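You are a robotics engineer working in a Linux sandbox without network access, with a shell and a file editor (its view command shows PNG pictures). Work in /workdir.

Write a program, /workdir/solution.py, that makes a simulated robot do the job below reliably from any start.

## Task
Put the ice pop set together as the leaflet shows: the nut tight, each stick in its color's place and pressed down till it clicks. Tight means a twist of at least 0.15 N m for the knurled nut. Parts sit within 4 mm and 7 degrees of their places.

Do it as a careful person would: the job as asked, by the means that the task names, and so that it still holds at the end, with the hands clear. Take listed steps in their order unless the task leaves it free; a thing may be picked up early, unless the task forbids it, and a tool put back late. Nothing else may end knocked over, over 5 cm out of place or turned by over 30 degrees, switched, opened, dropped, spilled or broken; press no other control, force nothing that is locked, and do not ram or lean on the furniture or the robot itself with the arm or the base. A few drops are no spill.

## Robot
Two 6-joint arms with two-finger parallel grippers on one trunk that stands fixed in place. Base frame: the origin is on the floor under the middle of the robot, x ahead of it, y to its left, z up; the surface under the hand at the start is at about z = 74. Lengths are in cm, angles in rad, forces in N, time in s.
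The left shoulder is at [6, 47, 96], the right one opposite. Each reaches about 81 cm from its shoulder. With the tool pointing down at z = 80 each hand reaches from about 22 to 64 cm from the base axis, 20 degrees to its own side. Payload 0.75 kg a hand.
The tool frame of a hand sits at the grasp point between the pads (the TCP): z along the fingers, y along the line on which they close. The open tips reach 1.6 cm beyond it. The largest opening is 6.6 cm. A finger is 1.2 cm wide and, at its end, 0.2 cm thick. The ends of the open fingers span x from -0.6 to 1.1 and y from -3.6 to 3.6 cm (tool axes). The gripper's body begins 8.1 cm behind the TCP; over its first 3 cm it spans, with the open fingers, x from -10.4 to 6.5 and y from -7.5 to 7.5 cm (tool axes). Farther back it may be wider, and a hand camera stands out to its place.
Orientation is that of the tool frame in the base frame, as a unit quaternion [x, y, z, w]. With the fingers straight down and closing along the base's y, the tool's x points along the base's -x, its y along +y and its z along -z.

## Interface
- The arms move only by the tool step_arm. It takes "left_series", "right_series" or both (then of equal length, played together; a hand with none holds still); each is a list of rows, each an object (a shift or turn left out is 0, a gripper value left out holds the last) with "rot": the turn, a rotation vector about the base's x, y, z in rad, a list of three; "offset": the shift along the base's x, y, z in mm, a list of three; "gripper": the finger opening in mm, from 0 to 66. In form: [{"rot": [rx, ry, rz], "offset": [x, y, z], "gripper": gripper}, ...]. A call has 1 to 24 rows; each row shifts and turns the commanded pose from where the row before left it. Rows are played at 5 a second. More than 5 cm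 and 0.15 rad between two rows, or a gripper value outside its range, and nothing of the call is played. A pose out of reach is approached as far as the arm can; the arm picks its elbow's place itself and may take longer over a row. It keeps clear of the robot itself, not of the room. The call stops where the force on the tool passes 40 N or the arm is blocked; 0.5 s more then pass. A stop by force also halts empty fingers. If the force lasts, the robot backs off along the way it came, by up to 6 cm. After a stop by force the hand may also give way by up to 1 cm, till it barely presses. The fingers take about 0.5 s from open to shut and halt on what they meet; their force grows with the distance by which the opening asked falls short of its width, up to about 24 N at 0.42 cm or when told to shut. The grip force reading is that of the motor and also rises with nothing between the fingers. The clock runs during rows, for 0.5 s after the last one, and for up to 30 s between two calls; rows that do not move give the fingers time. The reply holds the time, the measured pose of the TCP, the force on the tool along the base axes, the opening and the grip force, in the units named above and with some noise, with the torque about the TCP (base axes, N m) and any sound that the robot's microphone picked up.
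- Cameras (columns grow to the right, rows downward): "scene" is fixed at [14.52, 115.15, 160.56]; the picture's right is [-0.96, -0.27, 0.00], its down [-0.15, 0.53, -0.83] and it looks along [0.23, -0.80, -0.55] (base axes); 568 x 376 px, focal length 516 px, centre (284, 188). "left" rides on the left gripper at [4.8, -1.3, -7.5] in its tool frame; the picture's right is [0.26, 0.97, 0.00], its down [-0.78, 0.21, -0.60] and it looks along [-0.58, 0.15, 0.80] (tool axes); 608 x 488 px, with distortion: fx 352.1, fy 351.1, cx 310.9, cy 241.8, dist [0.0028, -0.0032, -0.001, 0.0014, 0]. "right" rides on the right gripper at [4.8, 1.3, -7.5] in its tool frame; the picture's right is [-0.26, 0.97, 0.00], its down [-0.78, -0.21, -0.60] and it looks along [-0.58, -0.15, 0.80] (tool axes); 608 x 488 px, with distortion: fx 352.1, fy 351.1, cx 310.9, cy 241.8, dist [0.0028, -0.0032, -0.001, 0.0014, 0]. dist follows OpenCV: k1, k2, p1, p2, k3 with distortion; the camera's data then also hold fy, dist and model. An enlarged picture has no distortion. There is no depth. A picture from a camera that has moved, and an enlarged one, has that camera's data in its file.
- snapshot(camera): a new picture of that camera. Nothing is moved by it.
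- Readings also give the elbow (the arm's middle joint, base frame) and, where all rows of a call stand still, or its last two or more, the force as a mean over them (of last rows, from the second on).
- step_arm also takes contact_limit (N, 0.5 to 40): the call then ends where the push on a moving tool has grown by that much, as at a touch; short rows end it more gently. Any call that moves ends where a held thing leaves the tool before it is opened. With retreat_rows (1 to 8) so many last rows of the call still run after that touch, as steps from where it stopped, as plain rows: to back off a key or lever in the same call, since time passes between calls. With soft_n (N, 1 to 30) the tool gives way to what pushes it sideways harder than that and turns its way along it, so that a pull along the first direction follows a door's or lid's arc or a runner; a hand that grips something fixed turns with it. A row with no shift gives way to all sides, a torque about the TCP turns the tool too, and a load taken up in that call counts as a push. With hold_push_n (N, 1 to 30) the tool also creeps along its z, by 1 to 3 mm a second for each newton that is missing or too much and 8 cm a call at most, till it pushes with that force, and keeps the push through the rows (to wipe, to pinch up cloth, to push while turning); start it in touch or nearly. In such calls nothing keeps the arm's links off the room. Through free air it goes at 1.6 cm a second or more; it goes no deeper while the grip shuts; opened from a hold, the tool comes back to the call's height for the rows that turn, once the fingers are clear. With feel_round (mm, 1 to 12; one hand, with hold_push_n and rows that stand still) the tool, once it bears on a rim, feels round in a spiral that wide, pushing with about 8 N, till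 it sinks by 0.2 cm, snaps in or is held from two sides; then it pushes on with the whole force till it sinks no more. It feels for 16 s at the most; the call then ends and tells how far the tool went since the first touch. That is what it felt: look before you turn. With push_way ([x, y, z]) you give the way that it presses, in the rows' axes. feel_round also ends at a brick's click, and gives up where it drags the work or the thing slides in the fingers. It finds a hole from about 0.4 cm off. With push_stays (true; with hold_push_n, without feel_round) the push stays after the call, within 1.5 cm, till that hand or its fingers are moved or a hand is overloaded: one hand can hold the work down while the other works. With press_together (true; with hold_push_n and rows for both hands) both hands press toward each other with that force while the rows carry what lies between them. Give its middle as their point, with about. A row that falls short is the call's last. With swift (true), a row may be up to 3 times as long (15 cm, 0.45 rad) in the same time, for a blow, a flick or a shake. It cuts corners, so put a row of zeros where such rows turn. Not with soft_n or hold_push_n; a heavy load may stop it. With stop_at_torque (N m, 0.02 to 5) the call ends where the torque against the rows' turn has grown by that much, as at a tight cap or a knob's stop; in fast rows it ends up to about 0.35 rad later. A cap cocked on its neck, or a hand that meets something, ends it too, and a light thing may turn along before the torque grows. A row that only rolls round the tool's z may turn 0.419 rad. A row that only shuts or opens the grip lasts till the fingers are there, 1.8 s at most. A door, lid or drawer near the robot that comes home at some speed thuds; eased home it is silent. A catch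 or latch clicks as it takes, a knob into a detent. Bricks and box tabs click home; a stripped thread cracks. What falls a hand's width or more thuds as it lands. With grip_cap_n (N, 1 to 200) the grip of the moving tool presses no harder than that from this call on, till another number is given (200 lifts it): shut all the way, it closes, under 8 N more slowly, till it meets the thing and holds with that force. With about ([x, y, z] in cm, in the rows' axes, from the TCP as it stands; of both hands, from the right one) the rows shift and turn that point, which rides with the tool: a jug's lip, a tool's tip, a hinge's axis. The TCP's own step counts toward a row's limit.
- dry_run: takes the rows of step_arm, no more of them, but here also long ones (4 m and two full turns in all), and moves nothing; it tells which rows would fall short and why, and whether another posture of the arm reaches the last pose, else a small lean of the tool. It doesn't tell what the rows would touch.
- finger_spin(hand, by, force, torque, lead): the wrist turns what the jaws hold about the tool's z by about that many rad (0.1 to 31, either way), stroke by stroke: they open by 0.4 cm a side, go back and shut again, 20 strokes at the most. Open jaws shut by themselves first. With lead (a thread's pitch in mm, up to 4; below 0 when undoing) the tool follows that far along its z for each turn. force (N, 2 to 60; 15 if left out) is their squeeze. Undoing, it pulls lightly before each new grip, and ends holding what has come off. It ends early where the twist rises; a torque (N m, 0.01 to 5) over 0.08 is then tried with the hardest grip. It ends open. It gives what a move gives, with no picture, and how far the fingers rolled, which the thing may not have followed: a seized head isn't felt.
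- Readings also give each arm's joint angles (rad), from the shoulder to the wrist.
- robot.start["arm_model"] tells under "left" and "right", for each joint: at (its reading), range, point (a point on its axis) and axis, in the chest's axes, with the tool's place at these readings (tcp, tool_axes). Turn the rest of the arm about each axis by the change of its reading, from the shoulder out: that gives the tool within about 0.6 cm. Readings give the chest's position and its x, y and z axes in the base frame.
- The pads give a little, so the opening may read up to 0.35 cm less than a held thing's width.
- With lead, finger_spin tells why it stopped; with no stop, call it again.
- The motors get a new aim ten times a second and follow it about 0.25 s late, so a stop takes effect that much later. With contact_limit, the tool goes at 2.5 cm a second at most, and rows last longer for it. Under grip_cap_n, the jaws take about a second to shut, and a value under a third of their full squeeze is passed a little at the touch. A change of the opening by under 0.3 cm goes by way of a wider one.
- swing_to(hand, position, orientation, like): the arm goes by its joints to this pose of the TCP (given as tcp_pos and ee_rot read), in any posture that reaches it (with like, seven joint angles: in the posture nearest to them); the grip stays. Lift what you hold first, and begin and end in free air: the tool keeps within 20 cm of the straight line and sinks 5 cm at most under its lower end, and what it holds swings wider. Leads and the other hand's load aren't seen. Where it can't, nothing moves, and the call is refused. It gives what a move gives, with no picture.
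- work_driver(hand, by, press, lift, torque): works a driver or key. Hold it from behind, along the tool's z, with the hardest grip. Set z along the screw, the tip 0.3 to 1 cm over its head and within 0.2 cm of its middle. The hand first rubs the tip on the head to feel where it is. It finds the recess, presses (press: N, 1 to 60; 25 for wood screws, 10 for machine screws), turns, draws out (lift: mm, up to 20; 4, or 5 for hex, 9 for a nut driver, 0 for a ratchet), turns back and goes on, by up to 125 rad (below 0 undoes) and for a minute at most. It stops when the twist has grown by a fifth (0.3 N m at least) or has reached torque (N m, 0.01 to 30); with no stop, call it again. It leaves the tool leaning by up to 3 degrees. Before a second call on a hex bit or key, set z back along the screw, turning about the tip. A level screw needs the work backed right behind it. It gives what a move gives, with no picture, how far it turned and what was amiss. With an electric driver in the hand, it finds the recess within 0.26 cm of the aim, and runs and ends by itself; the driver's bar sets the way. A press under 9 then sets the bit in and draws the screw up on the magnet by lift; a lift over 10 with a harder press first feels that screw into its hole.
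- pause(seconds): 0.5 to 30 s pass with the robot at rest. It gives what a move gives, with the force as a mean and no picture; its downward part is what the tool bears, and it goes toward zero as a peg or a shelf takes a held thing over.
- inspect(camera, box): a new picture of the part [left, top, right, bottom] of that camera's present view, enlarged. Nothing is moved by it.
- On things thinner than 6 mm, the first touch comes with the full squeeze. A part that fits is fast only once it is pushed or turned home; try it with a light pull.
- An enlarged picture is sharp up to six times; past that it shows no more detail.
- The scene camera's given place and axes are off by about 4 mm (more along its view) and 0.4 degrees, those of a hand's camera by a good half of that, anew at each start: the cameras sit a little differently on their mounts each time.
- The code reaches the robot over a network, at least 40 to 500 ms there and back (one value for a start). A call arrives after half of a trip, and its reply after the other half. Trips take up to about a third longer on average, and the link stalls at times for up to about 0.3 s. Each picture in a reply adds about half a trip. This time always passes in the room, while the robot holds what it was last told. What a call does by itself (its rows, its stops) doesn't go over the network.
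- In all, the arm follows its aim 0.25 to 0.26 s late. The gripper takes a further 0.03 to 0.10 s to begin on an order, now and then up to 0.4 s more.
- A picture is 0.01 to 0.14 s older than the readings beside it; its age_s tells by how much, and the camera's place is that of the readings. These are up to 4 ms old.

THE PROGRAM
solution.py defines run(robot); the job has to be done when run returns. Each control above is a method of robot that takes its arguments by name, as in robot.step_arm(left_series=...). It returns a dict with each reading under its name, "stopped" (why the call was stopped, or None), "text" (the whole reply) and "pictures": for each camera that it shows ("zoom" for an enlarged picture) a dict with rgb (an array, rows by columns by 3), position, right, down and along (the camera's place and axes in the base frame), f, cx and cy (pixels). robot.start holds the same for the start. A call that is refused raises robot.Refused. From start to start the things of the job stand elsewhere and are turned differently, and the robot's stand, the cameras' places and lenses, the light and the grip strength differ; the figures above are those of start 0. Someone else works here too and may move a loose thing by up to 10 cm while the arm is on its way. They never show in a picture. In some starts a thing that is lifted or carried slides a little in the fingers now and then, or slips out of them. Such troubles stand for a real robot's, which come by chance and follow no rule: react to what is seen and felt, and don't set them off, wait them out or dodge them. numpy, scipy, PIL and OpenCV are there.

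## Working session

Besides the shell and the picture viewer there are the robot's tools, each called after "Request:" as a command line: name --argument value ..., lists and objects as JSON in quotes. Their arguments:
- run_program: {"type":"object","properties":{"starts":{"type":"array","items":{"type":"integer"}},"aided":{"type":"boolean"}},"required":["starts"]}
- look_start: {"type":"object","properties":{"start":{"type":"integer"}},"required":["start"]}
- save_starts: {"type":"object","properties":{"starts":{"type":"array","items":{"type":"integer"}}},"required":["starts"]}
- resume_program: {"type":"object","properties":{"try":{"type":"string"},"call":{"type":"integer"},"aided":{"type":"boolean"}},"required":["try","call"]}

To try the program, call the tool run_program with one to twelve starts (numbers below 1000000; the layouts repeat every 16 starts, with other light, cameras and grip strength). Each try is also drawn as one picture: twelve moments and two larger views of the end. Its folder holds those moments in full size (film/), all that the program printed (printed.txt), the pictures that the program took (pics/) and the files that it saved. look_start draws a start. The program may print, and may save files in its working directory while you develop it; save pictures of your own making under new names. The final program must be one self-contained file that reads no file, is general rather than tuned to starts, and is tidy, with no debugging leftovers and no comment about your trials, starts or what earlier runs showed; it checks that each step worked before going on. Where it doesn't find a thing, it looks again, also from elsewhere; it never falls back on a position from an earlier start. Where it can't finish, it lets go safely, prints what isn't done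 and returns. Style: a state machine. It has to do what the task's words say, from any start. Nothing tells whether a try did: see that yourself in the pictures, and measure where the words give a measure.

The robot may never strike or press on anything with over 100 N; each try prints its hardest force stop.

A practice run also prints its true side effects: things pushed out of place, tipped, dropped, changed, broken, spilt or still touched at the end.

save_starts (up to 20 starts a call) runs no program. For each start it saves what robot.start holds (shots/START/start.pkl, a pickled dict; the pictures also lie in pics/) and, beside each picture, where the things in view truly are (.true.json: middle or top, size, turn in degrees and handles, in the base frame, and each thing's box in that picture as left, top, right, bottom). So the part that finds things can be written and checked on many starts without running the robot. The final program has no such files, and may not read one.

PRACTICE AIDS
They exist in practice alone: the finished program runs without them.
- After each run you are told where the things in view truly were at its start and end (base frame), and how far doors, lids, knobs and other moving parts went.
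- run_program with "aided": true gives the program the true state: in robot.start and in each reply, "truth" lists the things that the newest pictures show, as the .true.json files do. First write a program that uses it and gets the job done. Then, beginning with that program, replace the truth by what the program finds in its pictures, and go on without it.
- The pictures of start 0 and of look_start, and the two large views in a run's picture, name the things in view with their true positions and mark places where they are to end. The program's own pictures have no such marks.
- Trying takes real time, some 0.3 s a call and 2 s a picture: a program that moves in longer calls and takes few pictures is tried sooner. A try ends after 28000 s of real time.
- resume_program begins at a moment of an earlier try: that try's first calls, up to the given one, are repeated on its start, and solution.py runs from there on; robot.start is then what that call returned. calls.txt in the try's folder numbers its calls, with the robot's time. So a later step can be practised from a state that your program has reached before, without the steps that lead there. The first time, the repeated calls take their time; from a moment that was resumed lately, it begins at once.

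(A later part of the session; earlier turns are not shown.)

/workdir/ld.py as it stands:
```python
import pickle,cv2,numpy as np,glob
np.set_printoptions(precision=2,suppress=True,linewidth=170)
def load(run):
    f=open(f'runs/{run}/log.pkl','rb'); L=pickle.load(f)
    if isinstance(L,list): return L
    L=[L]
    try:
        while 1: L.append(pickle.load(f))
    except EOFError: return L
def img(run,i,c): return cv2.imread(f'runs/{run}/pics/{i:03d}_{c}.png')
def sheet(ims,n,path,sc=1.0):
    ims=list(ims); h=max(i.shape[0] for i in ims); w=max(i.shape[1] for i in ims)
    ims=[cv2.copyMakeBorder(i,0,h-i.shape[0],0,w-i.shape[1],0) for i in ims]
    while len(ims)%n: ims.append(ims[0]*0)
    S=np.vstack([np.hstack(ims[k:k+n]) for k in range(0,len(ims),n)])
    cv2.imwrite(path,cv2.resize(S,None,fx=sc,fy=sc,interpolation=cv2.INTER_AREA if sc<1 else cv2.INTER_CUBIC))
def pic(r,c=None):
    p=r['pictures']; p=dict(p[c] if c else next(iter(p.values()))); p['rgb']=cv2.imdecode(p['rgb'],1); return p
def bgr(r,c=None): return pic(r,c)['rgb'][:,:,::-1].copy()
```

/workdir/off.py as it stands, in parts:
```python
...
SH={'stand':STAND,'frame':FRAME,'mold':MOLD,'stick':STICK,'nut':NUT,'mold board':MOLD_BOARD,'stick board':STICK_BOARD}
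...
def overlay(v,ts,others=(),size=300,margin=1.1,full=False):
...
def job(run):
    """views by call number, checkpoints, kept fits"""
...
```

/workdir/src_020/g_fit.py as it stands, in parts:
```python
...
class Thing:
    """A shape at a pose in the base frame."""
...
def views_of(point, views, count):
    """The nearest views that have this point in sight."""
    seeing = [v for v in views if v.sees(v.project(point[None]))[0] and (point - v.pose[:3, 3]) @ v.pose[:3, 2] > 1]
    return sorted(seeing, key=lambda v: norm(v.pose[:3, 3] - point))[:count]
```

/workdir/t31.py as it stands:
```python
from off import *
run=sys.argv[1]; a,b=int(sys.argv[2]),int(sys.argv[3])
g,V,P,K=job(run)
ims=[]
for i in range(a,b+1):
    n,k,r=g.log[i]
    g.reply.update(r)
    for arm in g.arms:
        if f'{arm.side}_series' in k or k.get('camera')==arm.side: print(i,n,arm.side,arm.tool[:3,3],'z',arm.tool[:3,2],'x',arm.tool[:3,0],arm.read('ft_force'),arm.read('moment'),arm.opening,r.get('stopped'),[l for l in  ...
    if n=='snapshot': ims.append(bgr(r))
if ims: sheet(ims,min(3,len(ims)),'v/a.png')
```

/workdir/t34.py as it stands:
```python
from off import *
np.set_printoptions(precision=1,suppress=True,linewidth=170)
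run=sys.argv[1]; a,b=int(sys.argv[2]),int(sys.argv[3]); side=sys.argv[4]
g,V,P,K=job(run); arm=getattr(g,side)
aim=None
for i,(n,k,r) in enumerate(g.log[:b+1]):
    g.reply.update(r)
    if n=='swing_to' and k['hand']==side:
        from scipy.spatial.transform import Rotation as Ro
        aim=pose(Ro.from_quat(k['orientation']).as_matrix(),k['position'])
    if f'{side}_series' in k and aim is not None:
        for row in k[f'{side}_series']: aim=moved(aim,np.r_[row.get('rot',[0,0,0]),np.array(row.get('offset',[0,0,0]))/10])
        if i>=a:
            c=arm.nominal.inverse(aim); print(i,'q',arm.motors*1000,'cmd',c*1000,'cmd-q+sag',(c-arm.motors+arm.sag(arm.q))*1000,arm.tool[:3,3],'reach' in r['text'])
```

View /workdir/v/a.png

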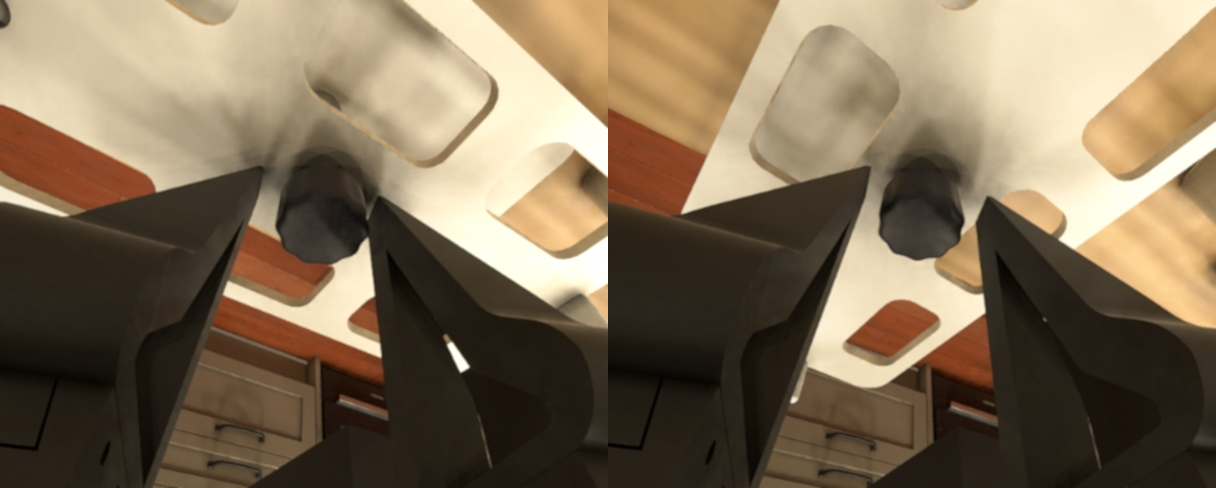

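```bash
cd /workdir; export OMP_NUM_THREADS=1; grep -E "^\[(89[5-9]|90[0-9]|91[0-5])\]" runs/019_start14/trace.txt | cut -c1-150; python t31.py 019_start14 897 915 | cut -c1-150;  grep -E "^\[(47[6-9]|48[0-9]|49[0-6])\]" runs/020_start20/trace.txt | cut -c1-150; python t31.py 020_start20 478 496 | cut -c1-150; python t34.py 020_start20 478 496 left;  python t31.py 020_start20 627 636 | cut -c1-150; python t34.py 020_start20 627 636 left
```

```text
[896] load stick 0.69 9.37 [-0.44 -5.31  0.69  0.03 -0.01  0.01] 1.06
[896] locate frame 0.76 12.62 [-0.04 -0.07 -0.45  0.09 -0.01 -0.04]
[902] press False [ 1.1  -0.76 -0.3   0.38  0.46  0.74] [-2.0, 0.0, 19.2]
[903] press False [ 1.18 -0.86 -0.28  0.35  0.46  0.6 ] [-4.2, -0.6, 19.2]
[904] press False [ 1.4  -1.16 -0.11  0.28  0.53  0.49] [-3.9, -2.2, 24.1]
[905] press False [ 1.54 -1.09 -0.14  0.3   0.61  0.47] [-5.2, -2.9, 23.2]
[909] load stick 0.66 8.63 [ 0.25  1.17  0.83 -0.16 -0.04 -0.12] 1.07
[909] locate frame 0.77 16.88 [-0.02 -0.02 -0.28  0.03  0.04 -0.03]
[915] step_arm >> heard: snap
[915] press True [ 0.15  0.06 -0.27 -0.04  0.1   0.29] [-3.3, -2.8, 9.6]
897 step_arm left [40.68 69.83 93.27] z [-0.12  0.11 -0.99] x [-0.86  0.49  0.16] [-4.4, -1.2, -0.2] [0.03, -0.09, 0.02] 1.06 None []
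898 step_arm left [40.54 70.14 93.36] z [-0.12  0.11 -0.99] x [-0.86  0.49  0.16] [-3.9, -2.3, -0.7] [0.02, 0.08, 0.01] 1.06 None []
899 step_arm left [40.62 70.3  88.49] z [-0.12  0.1  -0.99] x [-0.86  0.49  0.16] [0.3, 0.4, 1.1] [-0.05, 0.11, 0.0] 1.06 None []
900 step_arm left [40.54 70.   88.12] z [-0.12  0.1  -0.99] x [-0.86  0.49  0.16] [0.9, 0.2, 2.2] [-0.09, 0.05, 0.01] 1.06 None []
901 step_arm left [40.66 70.15 88.3 ] z [-0.13  0.11 -0.99] x [-0.86  0.49  0.16] [-4.1, -2.1, -0.2] [-0.01, -0.1, 0.04] 1.06 None []
902 step_arm left [40.92 70.54 88.01] z [-0.11  0.13 -0.99] x [-0.86  0.49  0.16] [-2.0, 0.0, 19.2] [-0.18, 0.02, 0.05] 1.06 None []
903 step_arm left [40.89 70.53 87.88] z [-0.1   0.13 -0.99] x [-0.86  0.49  0.15] [-4.2, -0.6, 19.2] [-0.17, 0.01, -0.04] 1.07 None []
904 step_arm left [40.8  70.59 87.77] z [-0.1   0.13 -0.99] x [-0.86  0.49  0.15] [-3.9, -2.2, 24.1] [-0.09, 0.05, -0.01] 1.06 None []
905 step_arm left [40.83 70.66 87.74] z [-0.1   0.13 -0.99] x [-0.86  0.49  0.15] [-5.2, -2.9, 23.2] [-0.12, 0.08, 0.0] 1.06 None []
906 step_arm left [40.9  70.73 87.69] z [-0.1   0.14 -0.99] x [-0.86  0.49  0.15] [-4.6, -0.8, 30.7] [-0.25, 0.35, 0.02] 1.07 None []
907 step_arm left [40.88 70.82 87.79] z [-0.1   0.14 -0.98] x [-0.86  0.48  0.15] [-3.2, -2.3, 14.8] [-0.09, 0.01, -0.06] 1.07 None []
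908 step_arm left [40.86 70.74 89.84] z [-0.11  0.14 -0.98] x [-0.86  0.49  0.16] [0.3, 0.1, -2.9] [0.0, -0.06, -0.04] 1.07 None []
909 snapshot left [40.86 70.74 89.84] z [-0.11  0.14 -0.98] x [-0.86  0.49  0.16] [0.3, 0.1, -2.9] [0.0, -0.06, -0.04] 1.07 None []
910 step_arm left [40.66 70.31 88.02] z [-0.1   0.11 -0.99] x [-0.87  0.48  0.14] [1.5, 0.8, 2.3] [0.01, 0.13, 0.0] 1.07 None []
911 step_arm left [40.5  70.29 88.02] z [-0.11  0.1  -0.99] x [-0.87  0.48  0.14] [-1.1, -0.4, -1.0] [0.05, -0.09, 0.01] 1.07 None []
912 step_arm left [40.34 70.28 88.03] z [-0.11  0.1  -0.99] x [-0.86  0.49  0.14] [-1.7, -2.1, -0.8] [0.04, -0.17, -0.01] 1.07 None []
913 step_arm left [40.38 70.33 88.1 ] z [-0.11  0.09 -0.99] x [-0.87  0.48  0.14] [-2.8, -3.5, -1.8] [0.01, -0.12, -0.03] 1.07 None []
914 step_arm left [40.49 70.39 88.24] z [-0.11  0.1  -0.99] x [-0.87  0.48  0.14] [-4.3, -3.7, -1.0] [-0.02, -0.02, -0.01] 1.07 None []
915 step_arm left [40.42 70.42 87.44] z [-0.1   0.11 -0.99] x [-0.86  0.48  0.14] [-3.3, -2.8, 9.6] [-0.2, 0.29, 0.02] 1.07 None ['heard: snap']
[476] load stick 0.66 8.95 [ 1.69  0.    0.01  0.04 -0.04 -0.02] 1.07
[476] locate frame 0.78 15.41 [ 0.04 -0.04  0.12  0.01 -0.06  0.01]
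[483] press False [ 1.   -0.72 -0.06  0.35  0.4   0.48] [-1.3, -1.1, 18.9]
[484] press False [ 1.29 -0.92 -0.12  0.34  0.44  0.51] [-2.3, -1.3, 21.0]
[485] press False [ 1.33 -0.96 -0.07  0.25  0.42  0.33] [-4.4, -2.9, 18.4]
[486] press False [ 1.56 -1.22  0.1   0.3   0.46  0.33] [-5.6, -2.3, 22.2]
[490] load stick 0.69 8.53 [ 0.61 -4.66  0.41 -0.18 -0.02 -0.04] 1.07
[490] locate frame 0.75 11.75 [ 0.05 -0.02 -0.12  0.04  0.01  0.01]
[496] step_arm >> heard: snap
[496] press True [ 0.14 -0.87 -0.04  0.21  0.15  0.2 ] [-0.4, 0.4, 8.5]
478 step_arm left [36.62 73.14 88.14] z [-0.05 -0.04 -1.  ] x [-0.03 -1.    0.04] [0.1, 0.3, 1.4] [-0.07, 0.08, -0.04] 1.07 None []
479 step_arm left [36.53 72.95 87.75] z [-0.05 -0.05 -1.  ] x [-0.03 -1.    0.05] [1.9, 1.0, 0.9] [-0.09, 0.08, -0.03] 1.07 None []
480 step_arm left [36.48 72.9  87.95] z [-0.06 -0.05 -1.  ] x [-0.02 -1.    0.05] [-3.6, -3.6, 0.0] [0.04, -0.09, -0.02] 1.07 None []
481 step_arm left [36.62 73.09 88.26] z [-0.06 -0.05 -1.  ] x [-0.03 -1.    0.05] [-4.3, -2.8, -1.1] [0.04, -0.08, 0.01] 1.07 None []
482 step_arm left [36.75 73.21 88.16] z [-0.05 -0.04 -1.  ] x [-0.03 -1.    0.04] [0.9, 0.9, 1.1] [-0.09, 0.03, 0.03] 1.07 None []
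483 step_arm left [36.89 73.4  87.55] z [-0.04 -0.02 -1.  ] x [-0.03 -1.    0.02] [-1.3, -1.1, 18.9] [0.01, 0.12, -0.02] 1.07 None []
484 step_arm left [36.87 73.42 87.58] z [-0.03 -0.02 -1.  ] x [-0.03 -1.    0.02] [-2.3, -1.3, 21.0] [0.0, 0.17, -0.05] 1.07 None []
485 step_arm left [36.78 73.4  87.4 ] z [-0.03 -0.02 -1.  ] x [-0.03 -1.    0.02] [-4.4, -2.9, 18.4] [0.09, 0.01, -0.08] 1.07 None []
486 step_arm left [36.82 73.43 87.4 ] z [-0.03 -0.01 -1.  ] x [-0.02 -1.    0.01] [-5.6, -2.3, 22.2] [-0.06, 0.03, -0.05] 1.07 None []
487 step_arm left [36.82 73.44 87.35] z [-0.03 -0.01 -1.  ] x [-0.02 -1.    0.01] [-7.5, -4.0, 25.0] [-0.13, 0.17, -0.05] 1.07 None []
488 step_arm left [36.8  73.42 87.39] z [-0.03 -0.01 -1.  ] x [-0.03 -1.    0.01] [-3.8, -2.2, 11.8] [0.03, -0.09, 0.0] 1.07 None []
489 step_arm left [36.84 73.55 89.84] z [-0.03 -0.01 -1.  ] x [-0.03 -1.    0.01] [-0.3, 0.2, -4.3] [0.06, -0.12, 0.02] 1.07 None []
490 snapshot left [36.84 73.55 89.84] z [-0.03 -0.01 -1.  ] x [-0.03 -1.    0.01] [-0.3, 0.2, -4.3] [0.06, -0.12, 0.02] 1.07 None []
491 step_arm left [36.76 73.26 88.25] z [-0.06 -0.12 -0.99] x [-0.01 -0.99  0.12] [-2.5, -3.2, 0.4] [0.06, -0.06, -0.01] 1.07 None []
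492 step_arm left [36.64 73.16 87.99] z [-0.06 -0.12 -0.99] x [-0.01 -0.99  0.12] [0.7, 0.9, 1.2] [-0.12, 0.06, 0.01] 1.07 None []
493 step_arm left [36.55 72.98 88.  ] z [-0.07 -0.12 -0.99] x [-0.02 -0.99  0.12] [-2.5, -2.2, -1.1] [0.04, -0.12, 0.03] 1.07 None []
494 step_arm left [36.59 72.96 87.95] z [-0.07 -0.12 -0.99] x [-0.02 -0.99  0.12] [-3.1, -2.6, 0.6] [-0.08, 0.09, -0.04] 1.07 None []
495 step_arm left [36.63 73.08 88.06] z [-0.06 -0.13 -0.99] x [-0.01 -0.99  0.13] [-2.7, -3.0, -0.2] [0.09, -0.04, -0.02] 1.07 None []
496 step_arm left [36.8  73.21 87.27] z [-0.05 -0.12 -0.99] x [-0.02 -0.99  0.12] [-0.4, 0.4, 8.5] [-0.13, 0.04, -0.03] 1.07 None ['heard: snap']
478 q [ 710.  326. 1751.  -12. 1101. -829.] cmd [ 707.5  319.2 1760.1  -17.  1090.3 -838.3] cmd-q+sag [ -2.5  12.3  14.8  -5.  -11.2  -9.3] [36.6 73.1 88.1] False
479 q [ 710.  328. 1763.  -17. 1089. -831.] cmd [ 707.4  319.2 1762.8  -19.6 1089.9 -844.6] cmd-q+sag [ -2.6  10.3   5.5  -2.6   0.4 -13.6] [36.5 72.9 87.7] False
480 q [ 710.  328. 1756.  -17. 1105. -838.] cmd [ 707.4  319.2 1740.2  -13.1 1111.2 -848.9] cmd-q+sag [ -2.6  10.3 -10.1   3.9   5.7 -10.9] [36.5 72.9 87.9] False
481 q [ 710.  328. 1744.  -14. 1114. -834.] cmd [ 707.4  319.2 1734.9  -10.6 1110.8 -841.5] cmd-q+sag [-2.6 10.4 -3.3  3.4 -3.7 -7.5] [36.6 73.1 88.3] False
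482 q [ 710.  328. 1747.  -14. 1100. -834.] cmd [ 707.3  319.2 1752.1  -11.1 1095.9 -847.7] cmd-q+sag [ -2.7  10.4  10.9   2.9  -4.6 -13.7] [36.8 73.2 88.2] False
483 q [ 709.  332. 1763.   -9. 1059. -838.] cmd [ 707.2  336.4 1778.   -11.2 1044.2 -847.7] cmd-q+sag [ -1.8  23.7  20.7  -2.3 -15.1  -9.7] [36.9 73.4 87.6] False
484 q [ 709.  328. 1768.   -7. 1052. -838.] cmd [ 707.2  341.5 1781.5  -11.3 1035.6 -847.6] cmd-q+sag [ -1.8  32.7  19.2  -4.3 -16.7  -9.6] [36.9 73.4 87.6] False
485 q [ 710.  328. 1775.   -7. 1044. -838.] cmd [ 707.2  345.  1783.7  -11.3 1029.9 -847.5] cmd-q+sag [ -2.8  36.1  14.4  -4.4 -14.4  -9.5] [36.8 73.4 87.4] False
486 q [ 710.  326. 1778.   -7. 1037. -841.] cmd [ 707.2  348.5 1786.   -11.4 1024.2 -847.4] cmd-q+sag [ -2.8  41.6  13.7  -4.4 -13.   -6.4] [36.8 73.4 87.4] False
487 q [ 710.  326. 1780.   -7. 1033. -840.] cmd [ 707.2  357.3 1791.4  -11.5 1010.  -847.2] cmd-q+sag [ -2.8  50.4  17.1  -4.5 -23.3  -7.2] [36.8 73.4 87.4] False
488 q [ 710.  325. 1780.   -7. 1035. -836.] cmd [ 707.4  317.3 1781.4   -3.6 1023.9 -852.3] cmd-q+sag [ -2.6  11.4   7.1   3.4 -11.3 -16.3] [36.8 73.4 87.4] False
489 q [ 712.  288. 1745.   -7. 1103. -836.] cmd [ 707.7  245.8 1734.    -3.7 1106.  -847.7] cmd-q+sag [ -4.3 -23.4  -5.1   3.2   2.8 -11.7] [36.8 73.5 89.8] False
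491 q [ 737.  363. 1693.  -70. 1178. -798.] cmd [ 737.   353.3 1689.3  -69.6 1174.2 -801.8] cmd-q+sag [-0.  10.1  2.2  0.7 -4.7 -3.8] [36.8 73.3 88.3] False
492 q [ 737.  363. 1703.  -70. 1169. -794.] cmd [ 730.6  353.3 1707.3  -63.3 1166.8 -799.2] cmd-q+sag [-6.4 10.1 10.1  7.  -3.1 -5.2] [36.6 73.2 88. ] False
493 q [ 731.  363. 1703.  -61. 1178. -798.] cmd [ 728.2  353.3 1694.4  -61.1 1179.6 -805.4] cmd-q+sag [-2.8 10.  -2.7  0.2  0.7 -7.4] [36.5 73.  88. ] False
494 q [ 731.  365. 1702.  -63. 1178. -798.] cmd [ 735.7  353.3 1692.   -71.7 1172.2 -798.2] cmd-q+sag [ 4.7  8.1 -4.2 -8.4 -6.7 -0.2] [36.6 73.  87.9] False
495 q [ 738.  365. 1698.  -75. 1180. -792.] cmd [ 739.3  353.3 1687.6  -76.3 1179.8 -795.7] cmd-q+sag [ 1.3  8.1 -4.6 -0.9 -1.2 -3.7] [36.6 73.1 88.1] False
496 q [ 738.  374. 1712.  -77. 1141. -785.] cmd [ 734.1  373.2 1721.1  -72.3 1129.  -793.3] cmd-q+sag [ -3.9  19.   14.9   5.  -12.8  -8.3] [36.8 73.2 87.3] False
627 snapshot left [ 33.49  63.58 101.87] z [-0.17 -0.1  -0.98] x [-0.83 -0.51  0.2 ] [2.6, 1.7, 0.8] [0.0, 0.0, -0.02] 6.57 None []
628 step_arm left [36.06 60.07 92.68] z [-0.04 -0.03 -1.  ] x [-0.03 -1.    0.03] [-2.7, -0.7, 0.1] [-0.07, 0.08, -0.03] 1.08 None []
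629 step_arm left [35.99 60.08 87.77] z [-0.04 -0.03 -1.  ] x [-0.04 -1.    0.03] [0.6, 0.1, 2.1] [0.02, 0.1, 0.0] 1.08 None []
630 step_arm left [36.03 59.93 87.84] z [-0.04 -0.03 -1.  ] x [-0.03 -1.    0.04] [-3.0, -1.9, -0.7] [0.08, -0.07, -0.01] 1.08 None []
631 step_arm left [36.1  60.13 87.96] z [-0.04 -0.03 -1.  ] x [-0.03 -1.    0.03] [-3.6, -1.4, -1.0] [0.0, -0.15, 0.02] 1.08 None []
632 step_arm left [36.34 60.1  87.24] z [-0.02 -0.02 -1.  ] x [-0.04 -1.    0.02] [-2.9, -2.3, 16.4] [0.13, 0.21, -0.05] 1.08 None []
633 step_arm left [36.36 60.11 87.19] z [-0.02 -0.02 -1.  ] x [-0.04 -1.    0.02] [-6.8, -3.3, 24.4] [0.02, 0.25, -0.09] 1.08 None []
634 step_arm left [36.36 60.19 87.12] z [-0.01 -0.02 -1.  ] x [-0.04 -1.    0.02] [-9.7, -3.4, 31.9] [-0.17, 0.26, -0.1] 1.08 None []
635 step_arm left [36.39 60.2  87.16] z [-0.01 -0.01 -1.  ] x [-0.04 -1.    0.01] [-10.4, -2.6, 30.9] [-0.27, 0.19, -0.09] 1.08 None []
636 step_arm left [36.4  60.21 87.23] z [-0.   -0.01 -1.  ] x [-0.04 -1.    0.01] [-4.5, -2.4, 11.7] [-0.04, 0.14, -0.04] 1.08 stopped in row 1 (left 
628 q [  422.    21.  2009.   -26.  1124. -1110.] cmd [  418.6    19.   1992.8   -22.6  1126.4 -1118.8] cmd-q+sag [ -3.4  11.3 -10.3   3.4   2.   -8.8] [36.1 60.1 92.7] False
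629 q [  421.   106.  2089.   -24.   960. -1107.] cmd [  418.    104.5  2087.6   -24.    958.6 -1116.6] cmd-q+sag [-3.  12.8  4.   0.1 -1.7 -9.6] [36.  60.1 87.8] False
630 q [  421.   108.  2084.   -33.   970. -1110.] cmd [  417.6   104.5  2070.5   -30.4   971.9 -1123. ] cmd-q+sag [ -3.4  10.8  -8.1   2.7   1.6 -13. ] [36.  59.9 87.8] False
631 q [  421.   108.  2079.   -24.   972. -1115.] cmd [  417.2   104.5  2066.2   -20.    973.2 -1126.4] cmd-q+sag [ -3.8  10.9  -7.4   4.1   0.9 -11.4] [36.1 60.1 88. ] False
632 q [  419.   115.  2098.   -28.   923. -1103.] cmd [  416.9   127.9  2104.1   -25.3   909.9 -1119.9] cmd-q+sag [ -2.1  27.3  11.4   2.8 -13.3 -16.9] [36.3 60.1 87.2] False
633 q [  419.   115.  2100.   -28.   918. -1101.] cmd [  416.9   134.3  2107.8   -25.5   899.8 -1119.6] cmd-q+sag [ -2.1  33.7  13.    2.6 -18.3 -18.6] [36.4 60.1 87.2] False
634 q [  422.   115.  2103.   -30.   911. -1098.] cmd [  416.9   138.6  2110.1   -25.6   893.1 -1119.4] cmd-q+sag [ -5.1  38.1  12.4   4.4 -18.  -21.4] [36.4 60.2 87.1] False
635 q [  421.   110.  2108.   -28.   902. -1101.] cmd [  416.9   143.   2112.4   -25.8   886.5 -1119.1] cmd-q+sag [ -4.1  47.4   9.7   2.3 -15.6 -18.1] [36.4 60.2 87.2] False
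636 q [  422.   108.  2108.   -30.   902. -1096.] cmd [  416.9   154.1  2118.    -26.1   869.8 -1118.6] cmd-q+sag [ -5.1  60.5  15.3   3.9 -32.3 -22.6] [36.4 60.2 87.2] False
```

```bash
cd /workdir; export OMP_NUM_THREADS=1; grep -E "nut|TROUBLE" runs/020_start18/trace.txt | cut -c1-150 | head -30;  grep -E "nut" runs/020_start20/trace.txt | cut -c1-150 | head -20; cat > t41.py <<'E'
# nearest survey views of a thing: run name count
from off import *
ims=[]
for run in sys.argv[2:]:
    g,V,P,K=job(run); p=P[min(P)]; ts=[Thing(SH[n],T,col) for n,T,col in p['things']]
    t=[t for t in ts if t.name==sys.argv[1]][0]
    vs=views_of(t.middle,[V[c] for c in V.calls if c<=min(P)],9)
    for v in vs[::3]: ims.append(overlay(v,[t],size=420,margin=8))
sheet(ims,3,'v/a.png')
E
python t41.py nut 020_start18 020_start20
```

```text
[84] found nut 0.83 115.41 [ 62.81 -10.65  74.71]
[84] found nut 0.40 67.01 [ 41.03 -14.98  75.06]
[84] found nut 0.28 82.06 [ 39.36 -60.52  75.43]
[131] TROUBLE no loose nut can be taken
[216] TROUBLE no loose nut can be taken
[298] TROUBLE no loose nut can be taken
[380] seize nut [ 62.81 -10.65  74.72] right side 2.30 tilt 24.81 then 24.81 cost 25.60 [0.  0.  3.5]
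[383] locate nut 0.69 11.37 [-0.04  0.02  2.09 -0.03 -0.01  0.01]
[392] grip nut side 2.30 2.31 [-0.08 -0.13 -0.22  0.09 -0.01  0.12]
[394] load nut 0.56 6.94 [ 0.   -0.    0.    0.14  0.   -0.15] 2.27
[398] load nut 0.67 7.29 [-0.   -0.    0.   -0.15 -0.01  0.13] 2.27
[400] sink nut 0.90 [0.13 0.01 1.36]
[401] sink nut -0.15 [0.16 0.02 0.33]
[408] again nut 0.78 [-0.7  -4.   -3.46  0.04  0.16 -0.05]
[408] seize nut [39.54  5.16 74.79] left top 2.30 tilt 0.00 then 0.00 cost 0.45 [0.  0.  3.5]
[413] locate nut 0.61 11.44 [-0.01 -0.02  1.59 -0.03  0.08  0.  ]
[416] grip nut top 2.30 2.32 [ 0.14 -0.21  0.03 -0.08  0.02 -0.01]
[418] load nut 0.54 6.83 [ 0.   -0.    0.   -0.02  0.04  0.1 ] 2.32
[422] load nut 0.63 7.00 [-0.   -0.01 -0.    0.06 -0.   -0.07] 2.32
[428] nut started [-0.04 -0.06  0.49] [-3.7, -2.0, 4.5] 0.01
[486] nut height 0.76 [0.   0.01 0.06]
[834] check nut 0.79 36.49 [ 1.41 -0.56  0.23 -0.02 -0.01 -0.02]
[84] found nut 0.86 109.13 [ 76.17 -30.57  74.72]
[84] found nut 0.38 84.75 [52.44 21.31 75.72]
[84] found nut 0.35 72.46 [ 36.19 -47.21  75.51]
[156] seize nut [ 76.2  -30.57  74.72] right side 2.30 tilt 45.00 then 45.00 cost 8.65 [0.  0.  3.5]
[158] locate nut 0.66 10.78 [ 0.   -0.04  8.67  0.04  0.02  0.02]
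[164] grip nut side 2.30 2.26 [ 0.13 -0.62  0.09  0.13 -0.03  0.02]
[166] load nut 0.75 6.62 [-0.    0.02  0.    0.07  0.03 -0.21] 2.26
[169] load nut 0.64 6.37 [ 0.    0.01 -0.   -0.12  0.02  0.03] 2.26
[172] sink nut 0.90 [ 0.06 -0.27  0.56]
[173] sink nut -0.15 [ 0.06 -0.03  0.05]
[180] again nut 0.81 [ 1.27 -0.49 -0.36  0.11  0.06 -0.05]
[180] seize nut [35.11 14.06 74.79] left top 2.30 tilt 0.00 then 0.00 cost 0.08 [0.  0.  3.5]
[184] locate nut 0.75 11.45 [ 0.    0.03  1.18 -0.04 -0.03  0.01]
[193] grip nut top 2.30 2.30 [-0.63 -0.55 -0.21  0.01  0.01 -0.04]
[195] load nut 0.68 6.66 [ 0.    0.   -0.   -0.01 -0.    0.01] 2.30
[198] load nut 0.68 6.58 [-0.   -0.01  0.   -0.06  0.04  0.01] 2.30
[204] nut started [ 0.07 -0.04  0.42] [2.2, -0.4, 5.8] 0.02
[264] nut height 0.72 [0.01 0.01 0.06]
[931] check nut 0.73 35.22 [ 1.54 -0.43 -0.09  0.02  0.05 -0.03]
```

View /workdir/v/a.png

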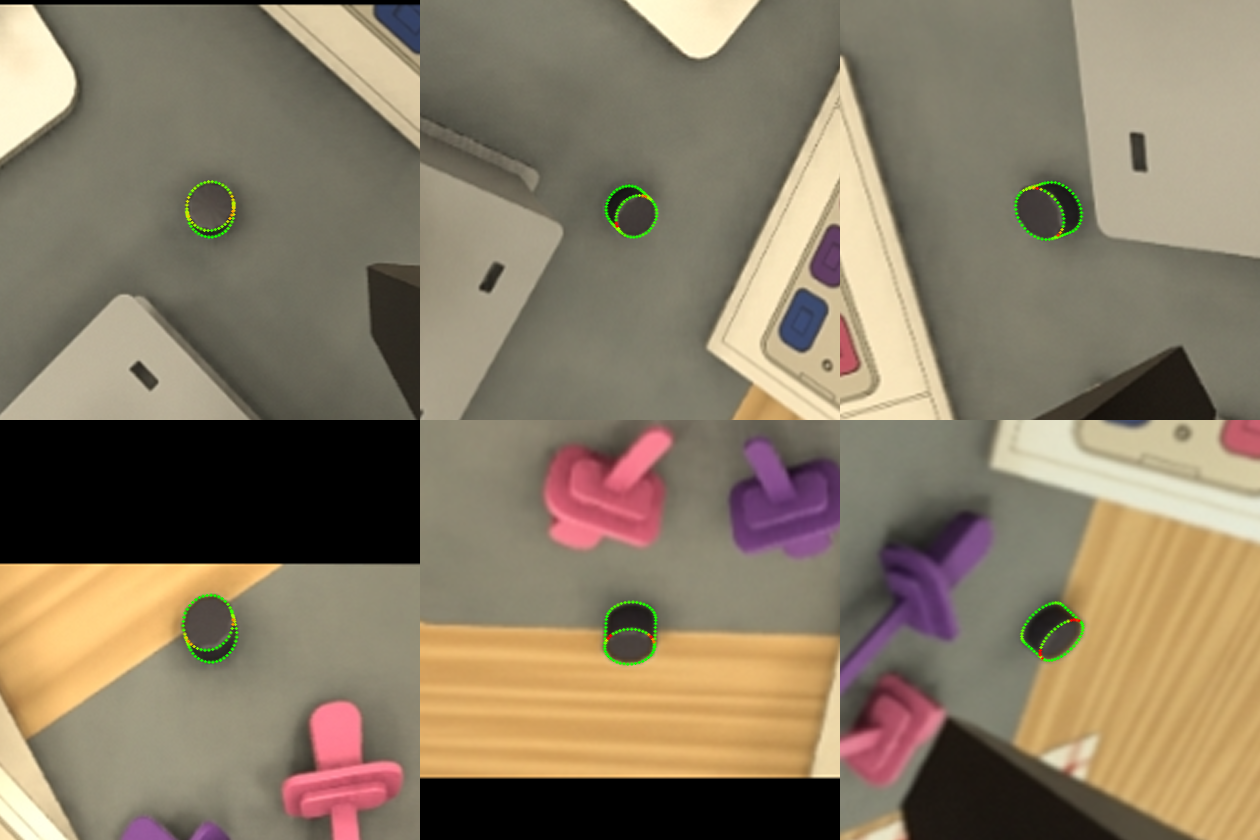

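```bash
cd /workdir && wc -l src/*.py && cat src/e_arm.py
```

```text
    86 src/a_geo.py
   131 src/b_shape.py
    32 src/c_parts.py
    61 src/d_kin.py
   211 src/e_arm.py
   123 src/f_view.py
   138 src/g_fit.py
   127 src/h_calib.py
   231 src/i_find.py
   124 src/j_room.py
   272 src/k_grasp.py
   260 src/l_hands.py
   494 src/m_job.py
  2290 total
# ---------------------------------------------------------------- moving the arms

FRICTION_BAND = np.array([2.5, 16., 6.5, 2.5, 3.5, 3.]) / 1000
WIDEST, LEAST_SLACK = 6.6, .015
SHOULDER, ELBOW = 1, 2


class Trouble(Exception):
    """A step did not work; the state machine decides what to do about it."""


class Arm:
    """Moves one arm in true poses: it allows for the joints' offsets, their sag and their friction."""

    def __init__(self, rig, side):
        self.rig, self.side = rig, side
        self.nominal, self.link = Linkage(rig.reply, side), Linkage(rig.reply, side)
        self.errors, self.gray = np.zeros(18), np.array([.05, -.13])
        self.held = self.in_hand = self.taken_from = None
        self.lose_aim()

    def adopt(self, errors):
        """Takes on six joint offsets, the camera's turn and shift on its mount, and those of the arm's foot."""
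        self.errors = errors
        self.link.foot, self.link.shoulder = rot(errors[12:15]), self.nominal.shoulder + errors[15:]

    def read(self, name):
        return self.rig.reply[f'{self.side}_{name}']

    @property
    def motors(self):
        return np.array(self.read('joint angles'))[JOINTS] * self.link.signs

    @property
    def q(self):
        return self.motors + self.errors[:6]

    @property
    def tool(self):
        return self.link.forward(self.q)

    @property
    def opening(self):
        return self.read('gripper_width')

    def sag(self, q):
        T, axes, points = self.link.chain(q)

        def lever(joint, start, end):
            return axes[joint] @ np.cross(end - start, -EZ)

        upper, fore = lever(1, points[1], points[2]), lever(1, points[2], points[3])
        hand = [lever(j, points[3], T[:3, 3]) for j in range(6)]
        return np.array([0, .7 * upper + .33 * fore + .15 * hand[1], .22 * fore,
                         .36 * hand[3], .36 * hand[4], 0]) / 1000

    def solve(self, T):
        q = self.link.inverse(T)
        if self.link.slack(q) < 0:
            raise Trouble(f'the {self.side} arm cannot reach that pose')
        return q

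    def reaches(self, *poses, slack=.08):
        return all(self.link.slack(self.link.inverse(T)) > slack for T in poses)

    def path(self, start, goal, pace):
        """Postures from one to another, eased at both ends; the TCP goes straight and a load stays level if it can."""
        A, B = self.link.forward(start), self.link.forward(goal)

        def by_joints(t):
            return start + (goal - start) * t

        def straight(t, levelling=0.):
            R = self.link.forward(by_joints(t))[:3, :3]
            up = R @ (A[2, :3] * (1 - t) + B[2, :3] * t)
            R = rot(unit(np.cross(up, EZ)) * angle_between(up, EZ) * levelling) @ R
            return self.link.inverse(pose(R, A[:3, 3] * (1 - t) + B[:3, 3] * t))

        probes = np.linspace(0, 1, 13)
        for at in (functools.partial(straight, levelling=1.), straight, by_joints):
            if all(self.link.slack(at(t)) > -.02 and np.abs(at(t) - by_joints(t)).max() < .9 for t in probes):
                break
        poses = [self.link.forward(at(t)) for t in probes]
        steps = np.array([delta(a, b) for a, b in zip(poses, poses[1:])])
        size = len(steps) * max(norm(steps[:, 3:], axis=1).max() / pace, norm(steps[:, :3], axis=1).max() / .135)
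        speeds = np.ones(int(size) + 1) if size < 1.5 else np.r_[.4, np.ones(int(size) + 1), .4]
        return [at(t) for t in np.cumsum(speeds) / speeds.sum()]

    def rows(self, postures):
        """The rows that lead through these true postures."""
        rows, before = [], self.q
        for q in postures:
            self.way = np.where(np.abs(q - before) > .0012, np.sign(q - before), self.way)
            before = np.where(np.abs(q - before) > .0012, q, before)
            rows += self.rows_to(q - self.errors[:6] - self.sag(q) + self.way * FRICTION_BAND + self.bias)
        return rows

    def rows_to(self, command):
        aim = self.nominal.forward(command)
        step = delta(self.aim, aim)
        self.aim = aim
        count = int(max(norm(step[:3]) / .149, norm(step[3:]) / 4.95)) + 1
        return [{'rot': (step[:3] / count).tolist(), 'offset': (step[3:] * 10 / count).tolist()}
                for _ in range(count)]

    def lose_aim(self):
        self.aim, self.aim_known = self.nominal.forward(self.motors - self.sag(self.motors)), False
        self.way, self.bias = np.zeros(6), np.zeros(6)

    def find_aim(self):
        """Gives the arm an absolute aim again after a call that has left it unknown; in free air only."""
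        self.lose_aim()
        v = rotvec(self.aim)
        self.rig.call('swing_to', hand=self.side, position=self.aim[:3, 3].tolist(),
                      orientation=np.r_[unit(v) * np.sin(norm(v) / 2), np.cos(norm(v) / 2)].tolist(),
                      like=list(self.read('joint angles')))
        self.aim_known = True

    def route(self, poses, pace):
        postures = [self.q]
        for T in poses:
            postures += self.path(postures[-1], self.solve(T), pace)
        return postures[1:]

    def move(self, *poses, pace=4., opening=None, **options):
        rows = self.rows(self.route(poses, pace)) + [{}]
        if opening is not None:
            rows[len(rows) // 2]['gripper'] = opening * 10
        return self.rig.play({self: rows}, **options)

    def settle(self, goal, point=(0, 0, 0), tolerance=.08, tries=4):
        """Trims the pose in free air till a point of the tool is in place; one stiff joint rests if it can."""
        target = apply(goal, point)
        for attempt in range(tries + 1):
            T, axes, pivots = self.link.chain(self.q)
            spot = apply(T, point)
            error = np.r_[delta(T, goal)[:3], target - spot]
            if attempt == tries or (norm(error[3:] * [1, 1, .6]) < tolerance and norm(error[:3]) < 1.5 * DEG):
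                NOTE('settle off', error[3:]) if norm(error[3:]) > .35 else 0 #DEBUG
                return
            pushed = -unit(error[3:]) @ self.read('ft_force') > 20
            if norm(error[3:]) > (.4 if pushed else 1.3 if attempt else 3.):
                raise Trouble(f'the {self.side} hand is held back')
            jacobian = np.c_[axes, np.cross(axes, spot - pivots)].T
            stretched = self.q[ELBOW] - self.link.crook < .55
            for lever, idle in ((3., ELBOW if stretched else SHOULDER), (10., None)):
                weight = np.repeat([lever, 1.], 3)
                weighted = jacobian * weight[:, None] * (np.arange(6) != idle)
                step = np.linalg.solve(weighted.T @ weighted + np.eye(6) * (.08 * lever) ** 2, weighted.T @ (error * weight))
                if norm((jacobian @ step - error)[:3]) < 1. * DEG:
                    break
            way = np.where(np.abs(step) > .001, np.sign(step), self.way)
            command = self.nominal.inverse(self.aim) + step + .8 * (way - self.way) * FRICTION_BAND
            self.bias = command - (self.motors + step - self.sag(self.q) + way * FRICTION_BAND)
            self.way = way
            self.rig.play({self: self.rows_to(command) + [{}]})

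    def nudge(self, steps):
        """Shifts the aim by these steps; against something fixed this sets the push."""
        self.aim = pose(None, np.sum(steps, axis=0)) @ self.aim
        self.rig.play({self: [{'offset': (step * 10).tolist()} for step in steps]})

    def roll(self, angle, step=.4, **options):
        """Turns the last joint alone, and tells whether it got all the way."""
        count = int(abs(angle) / step) + 1
        rows = [{'rot': (self.aim[:3, 2] * angle / count).tolist()}] * count
        self.aim = self.aim @ turn(EZ * angle)
        return not self.rig.play({self: rows}, may_stop=True, **options)['stopped']

    @property
    def twist(self):
        """The torque with which the load resists a roll forward."""
        return -np.dot(self.read('moment'), self.tool[:3, 2])

    def grip(self, opening, **options):
        self.rig.play({self: [{'gripper': opening * 10}]}, **options)
        return self.opening

    def look(self):
        return View(self.rig.call('snapshot', camera=self.side)['pictures'][self.side], self)


class Rig:
    """The robot with both arms, and its newest readings."""

    def __init__(self, robot):
        self.robot, self.reply, self.snaps = robot, dict(robot.start), 0
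        self.left, self.right = Arm(self, 'left'), Arm(self, 'right')
        self.arms = (self.left, self.right)

    def call(self, name, **arguments):
        reply = getattr(self.robot, name)(**arguments)
        self.reply.update(reply)
        self.snaps += any(line.startswith('heard') and 'snap' in line for line in reply['text'].splitlines())
        return reply

    def play(self, rows, may_stop=False, **options):
        count = max(map(len, rows.values()))
        for first in range(0, count, 24):
            series = {f'{arm.side}_series': (r + [{}] * (count - len(r)))[first:first + 24] for arm, r in rows.items()}
            reply = self.call('step_arm', **series, **options)
            for arm in self.arms:
                if reply['stopped'] or f'{arm.side} hand out of reach' in reply['text']:
                    arm.lose_aim()
            if reply['stopped']:
                if may_stop:
                    break
                raise Trouble(reply['stopped'])
        return reply
```

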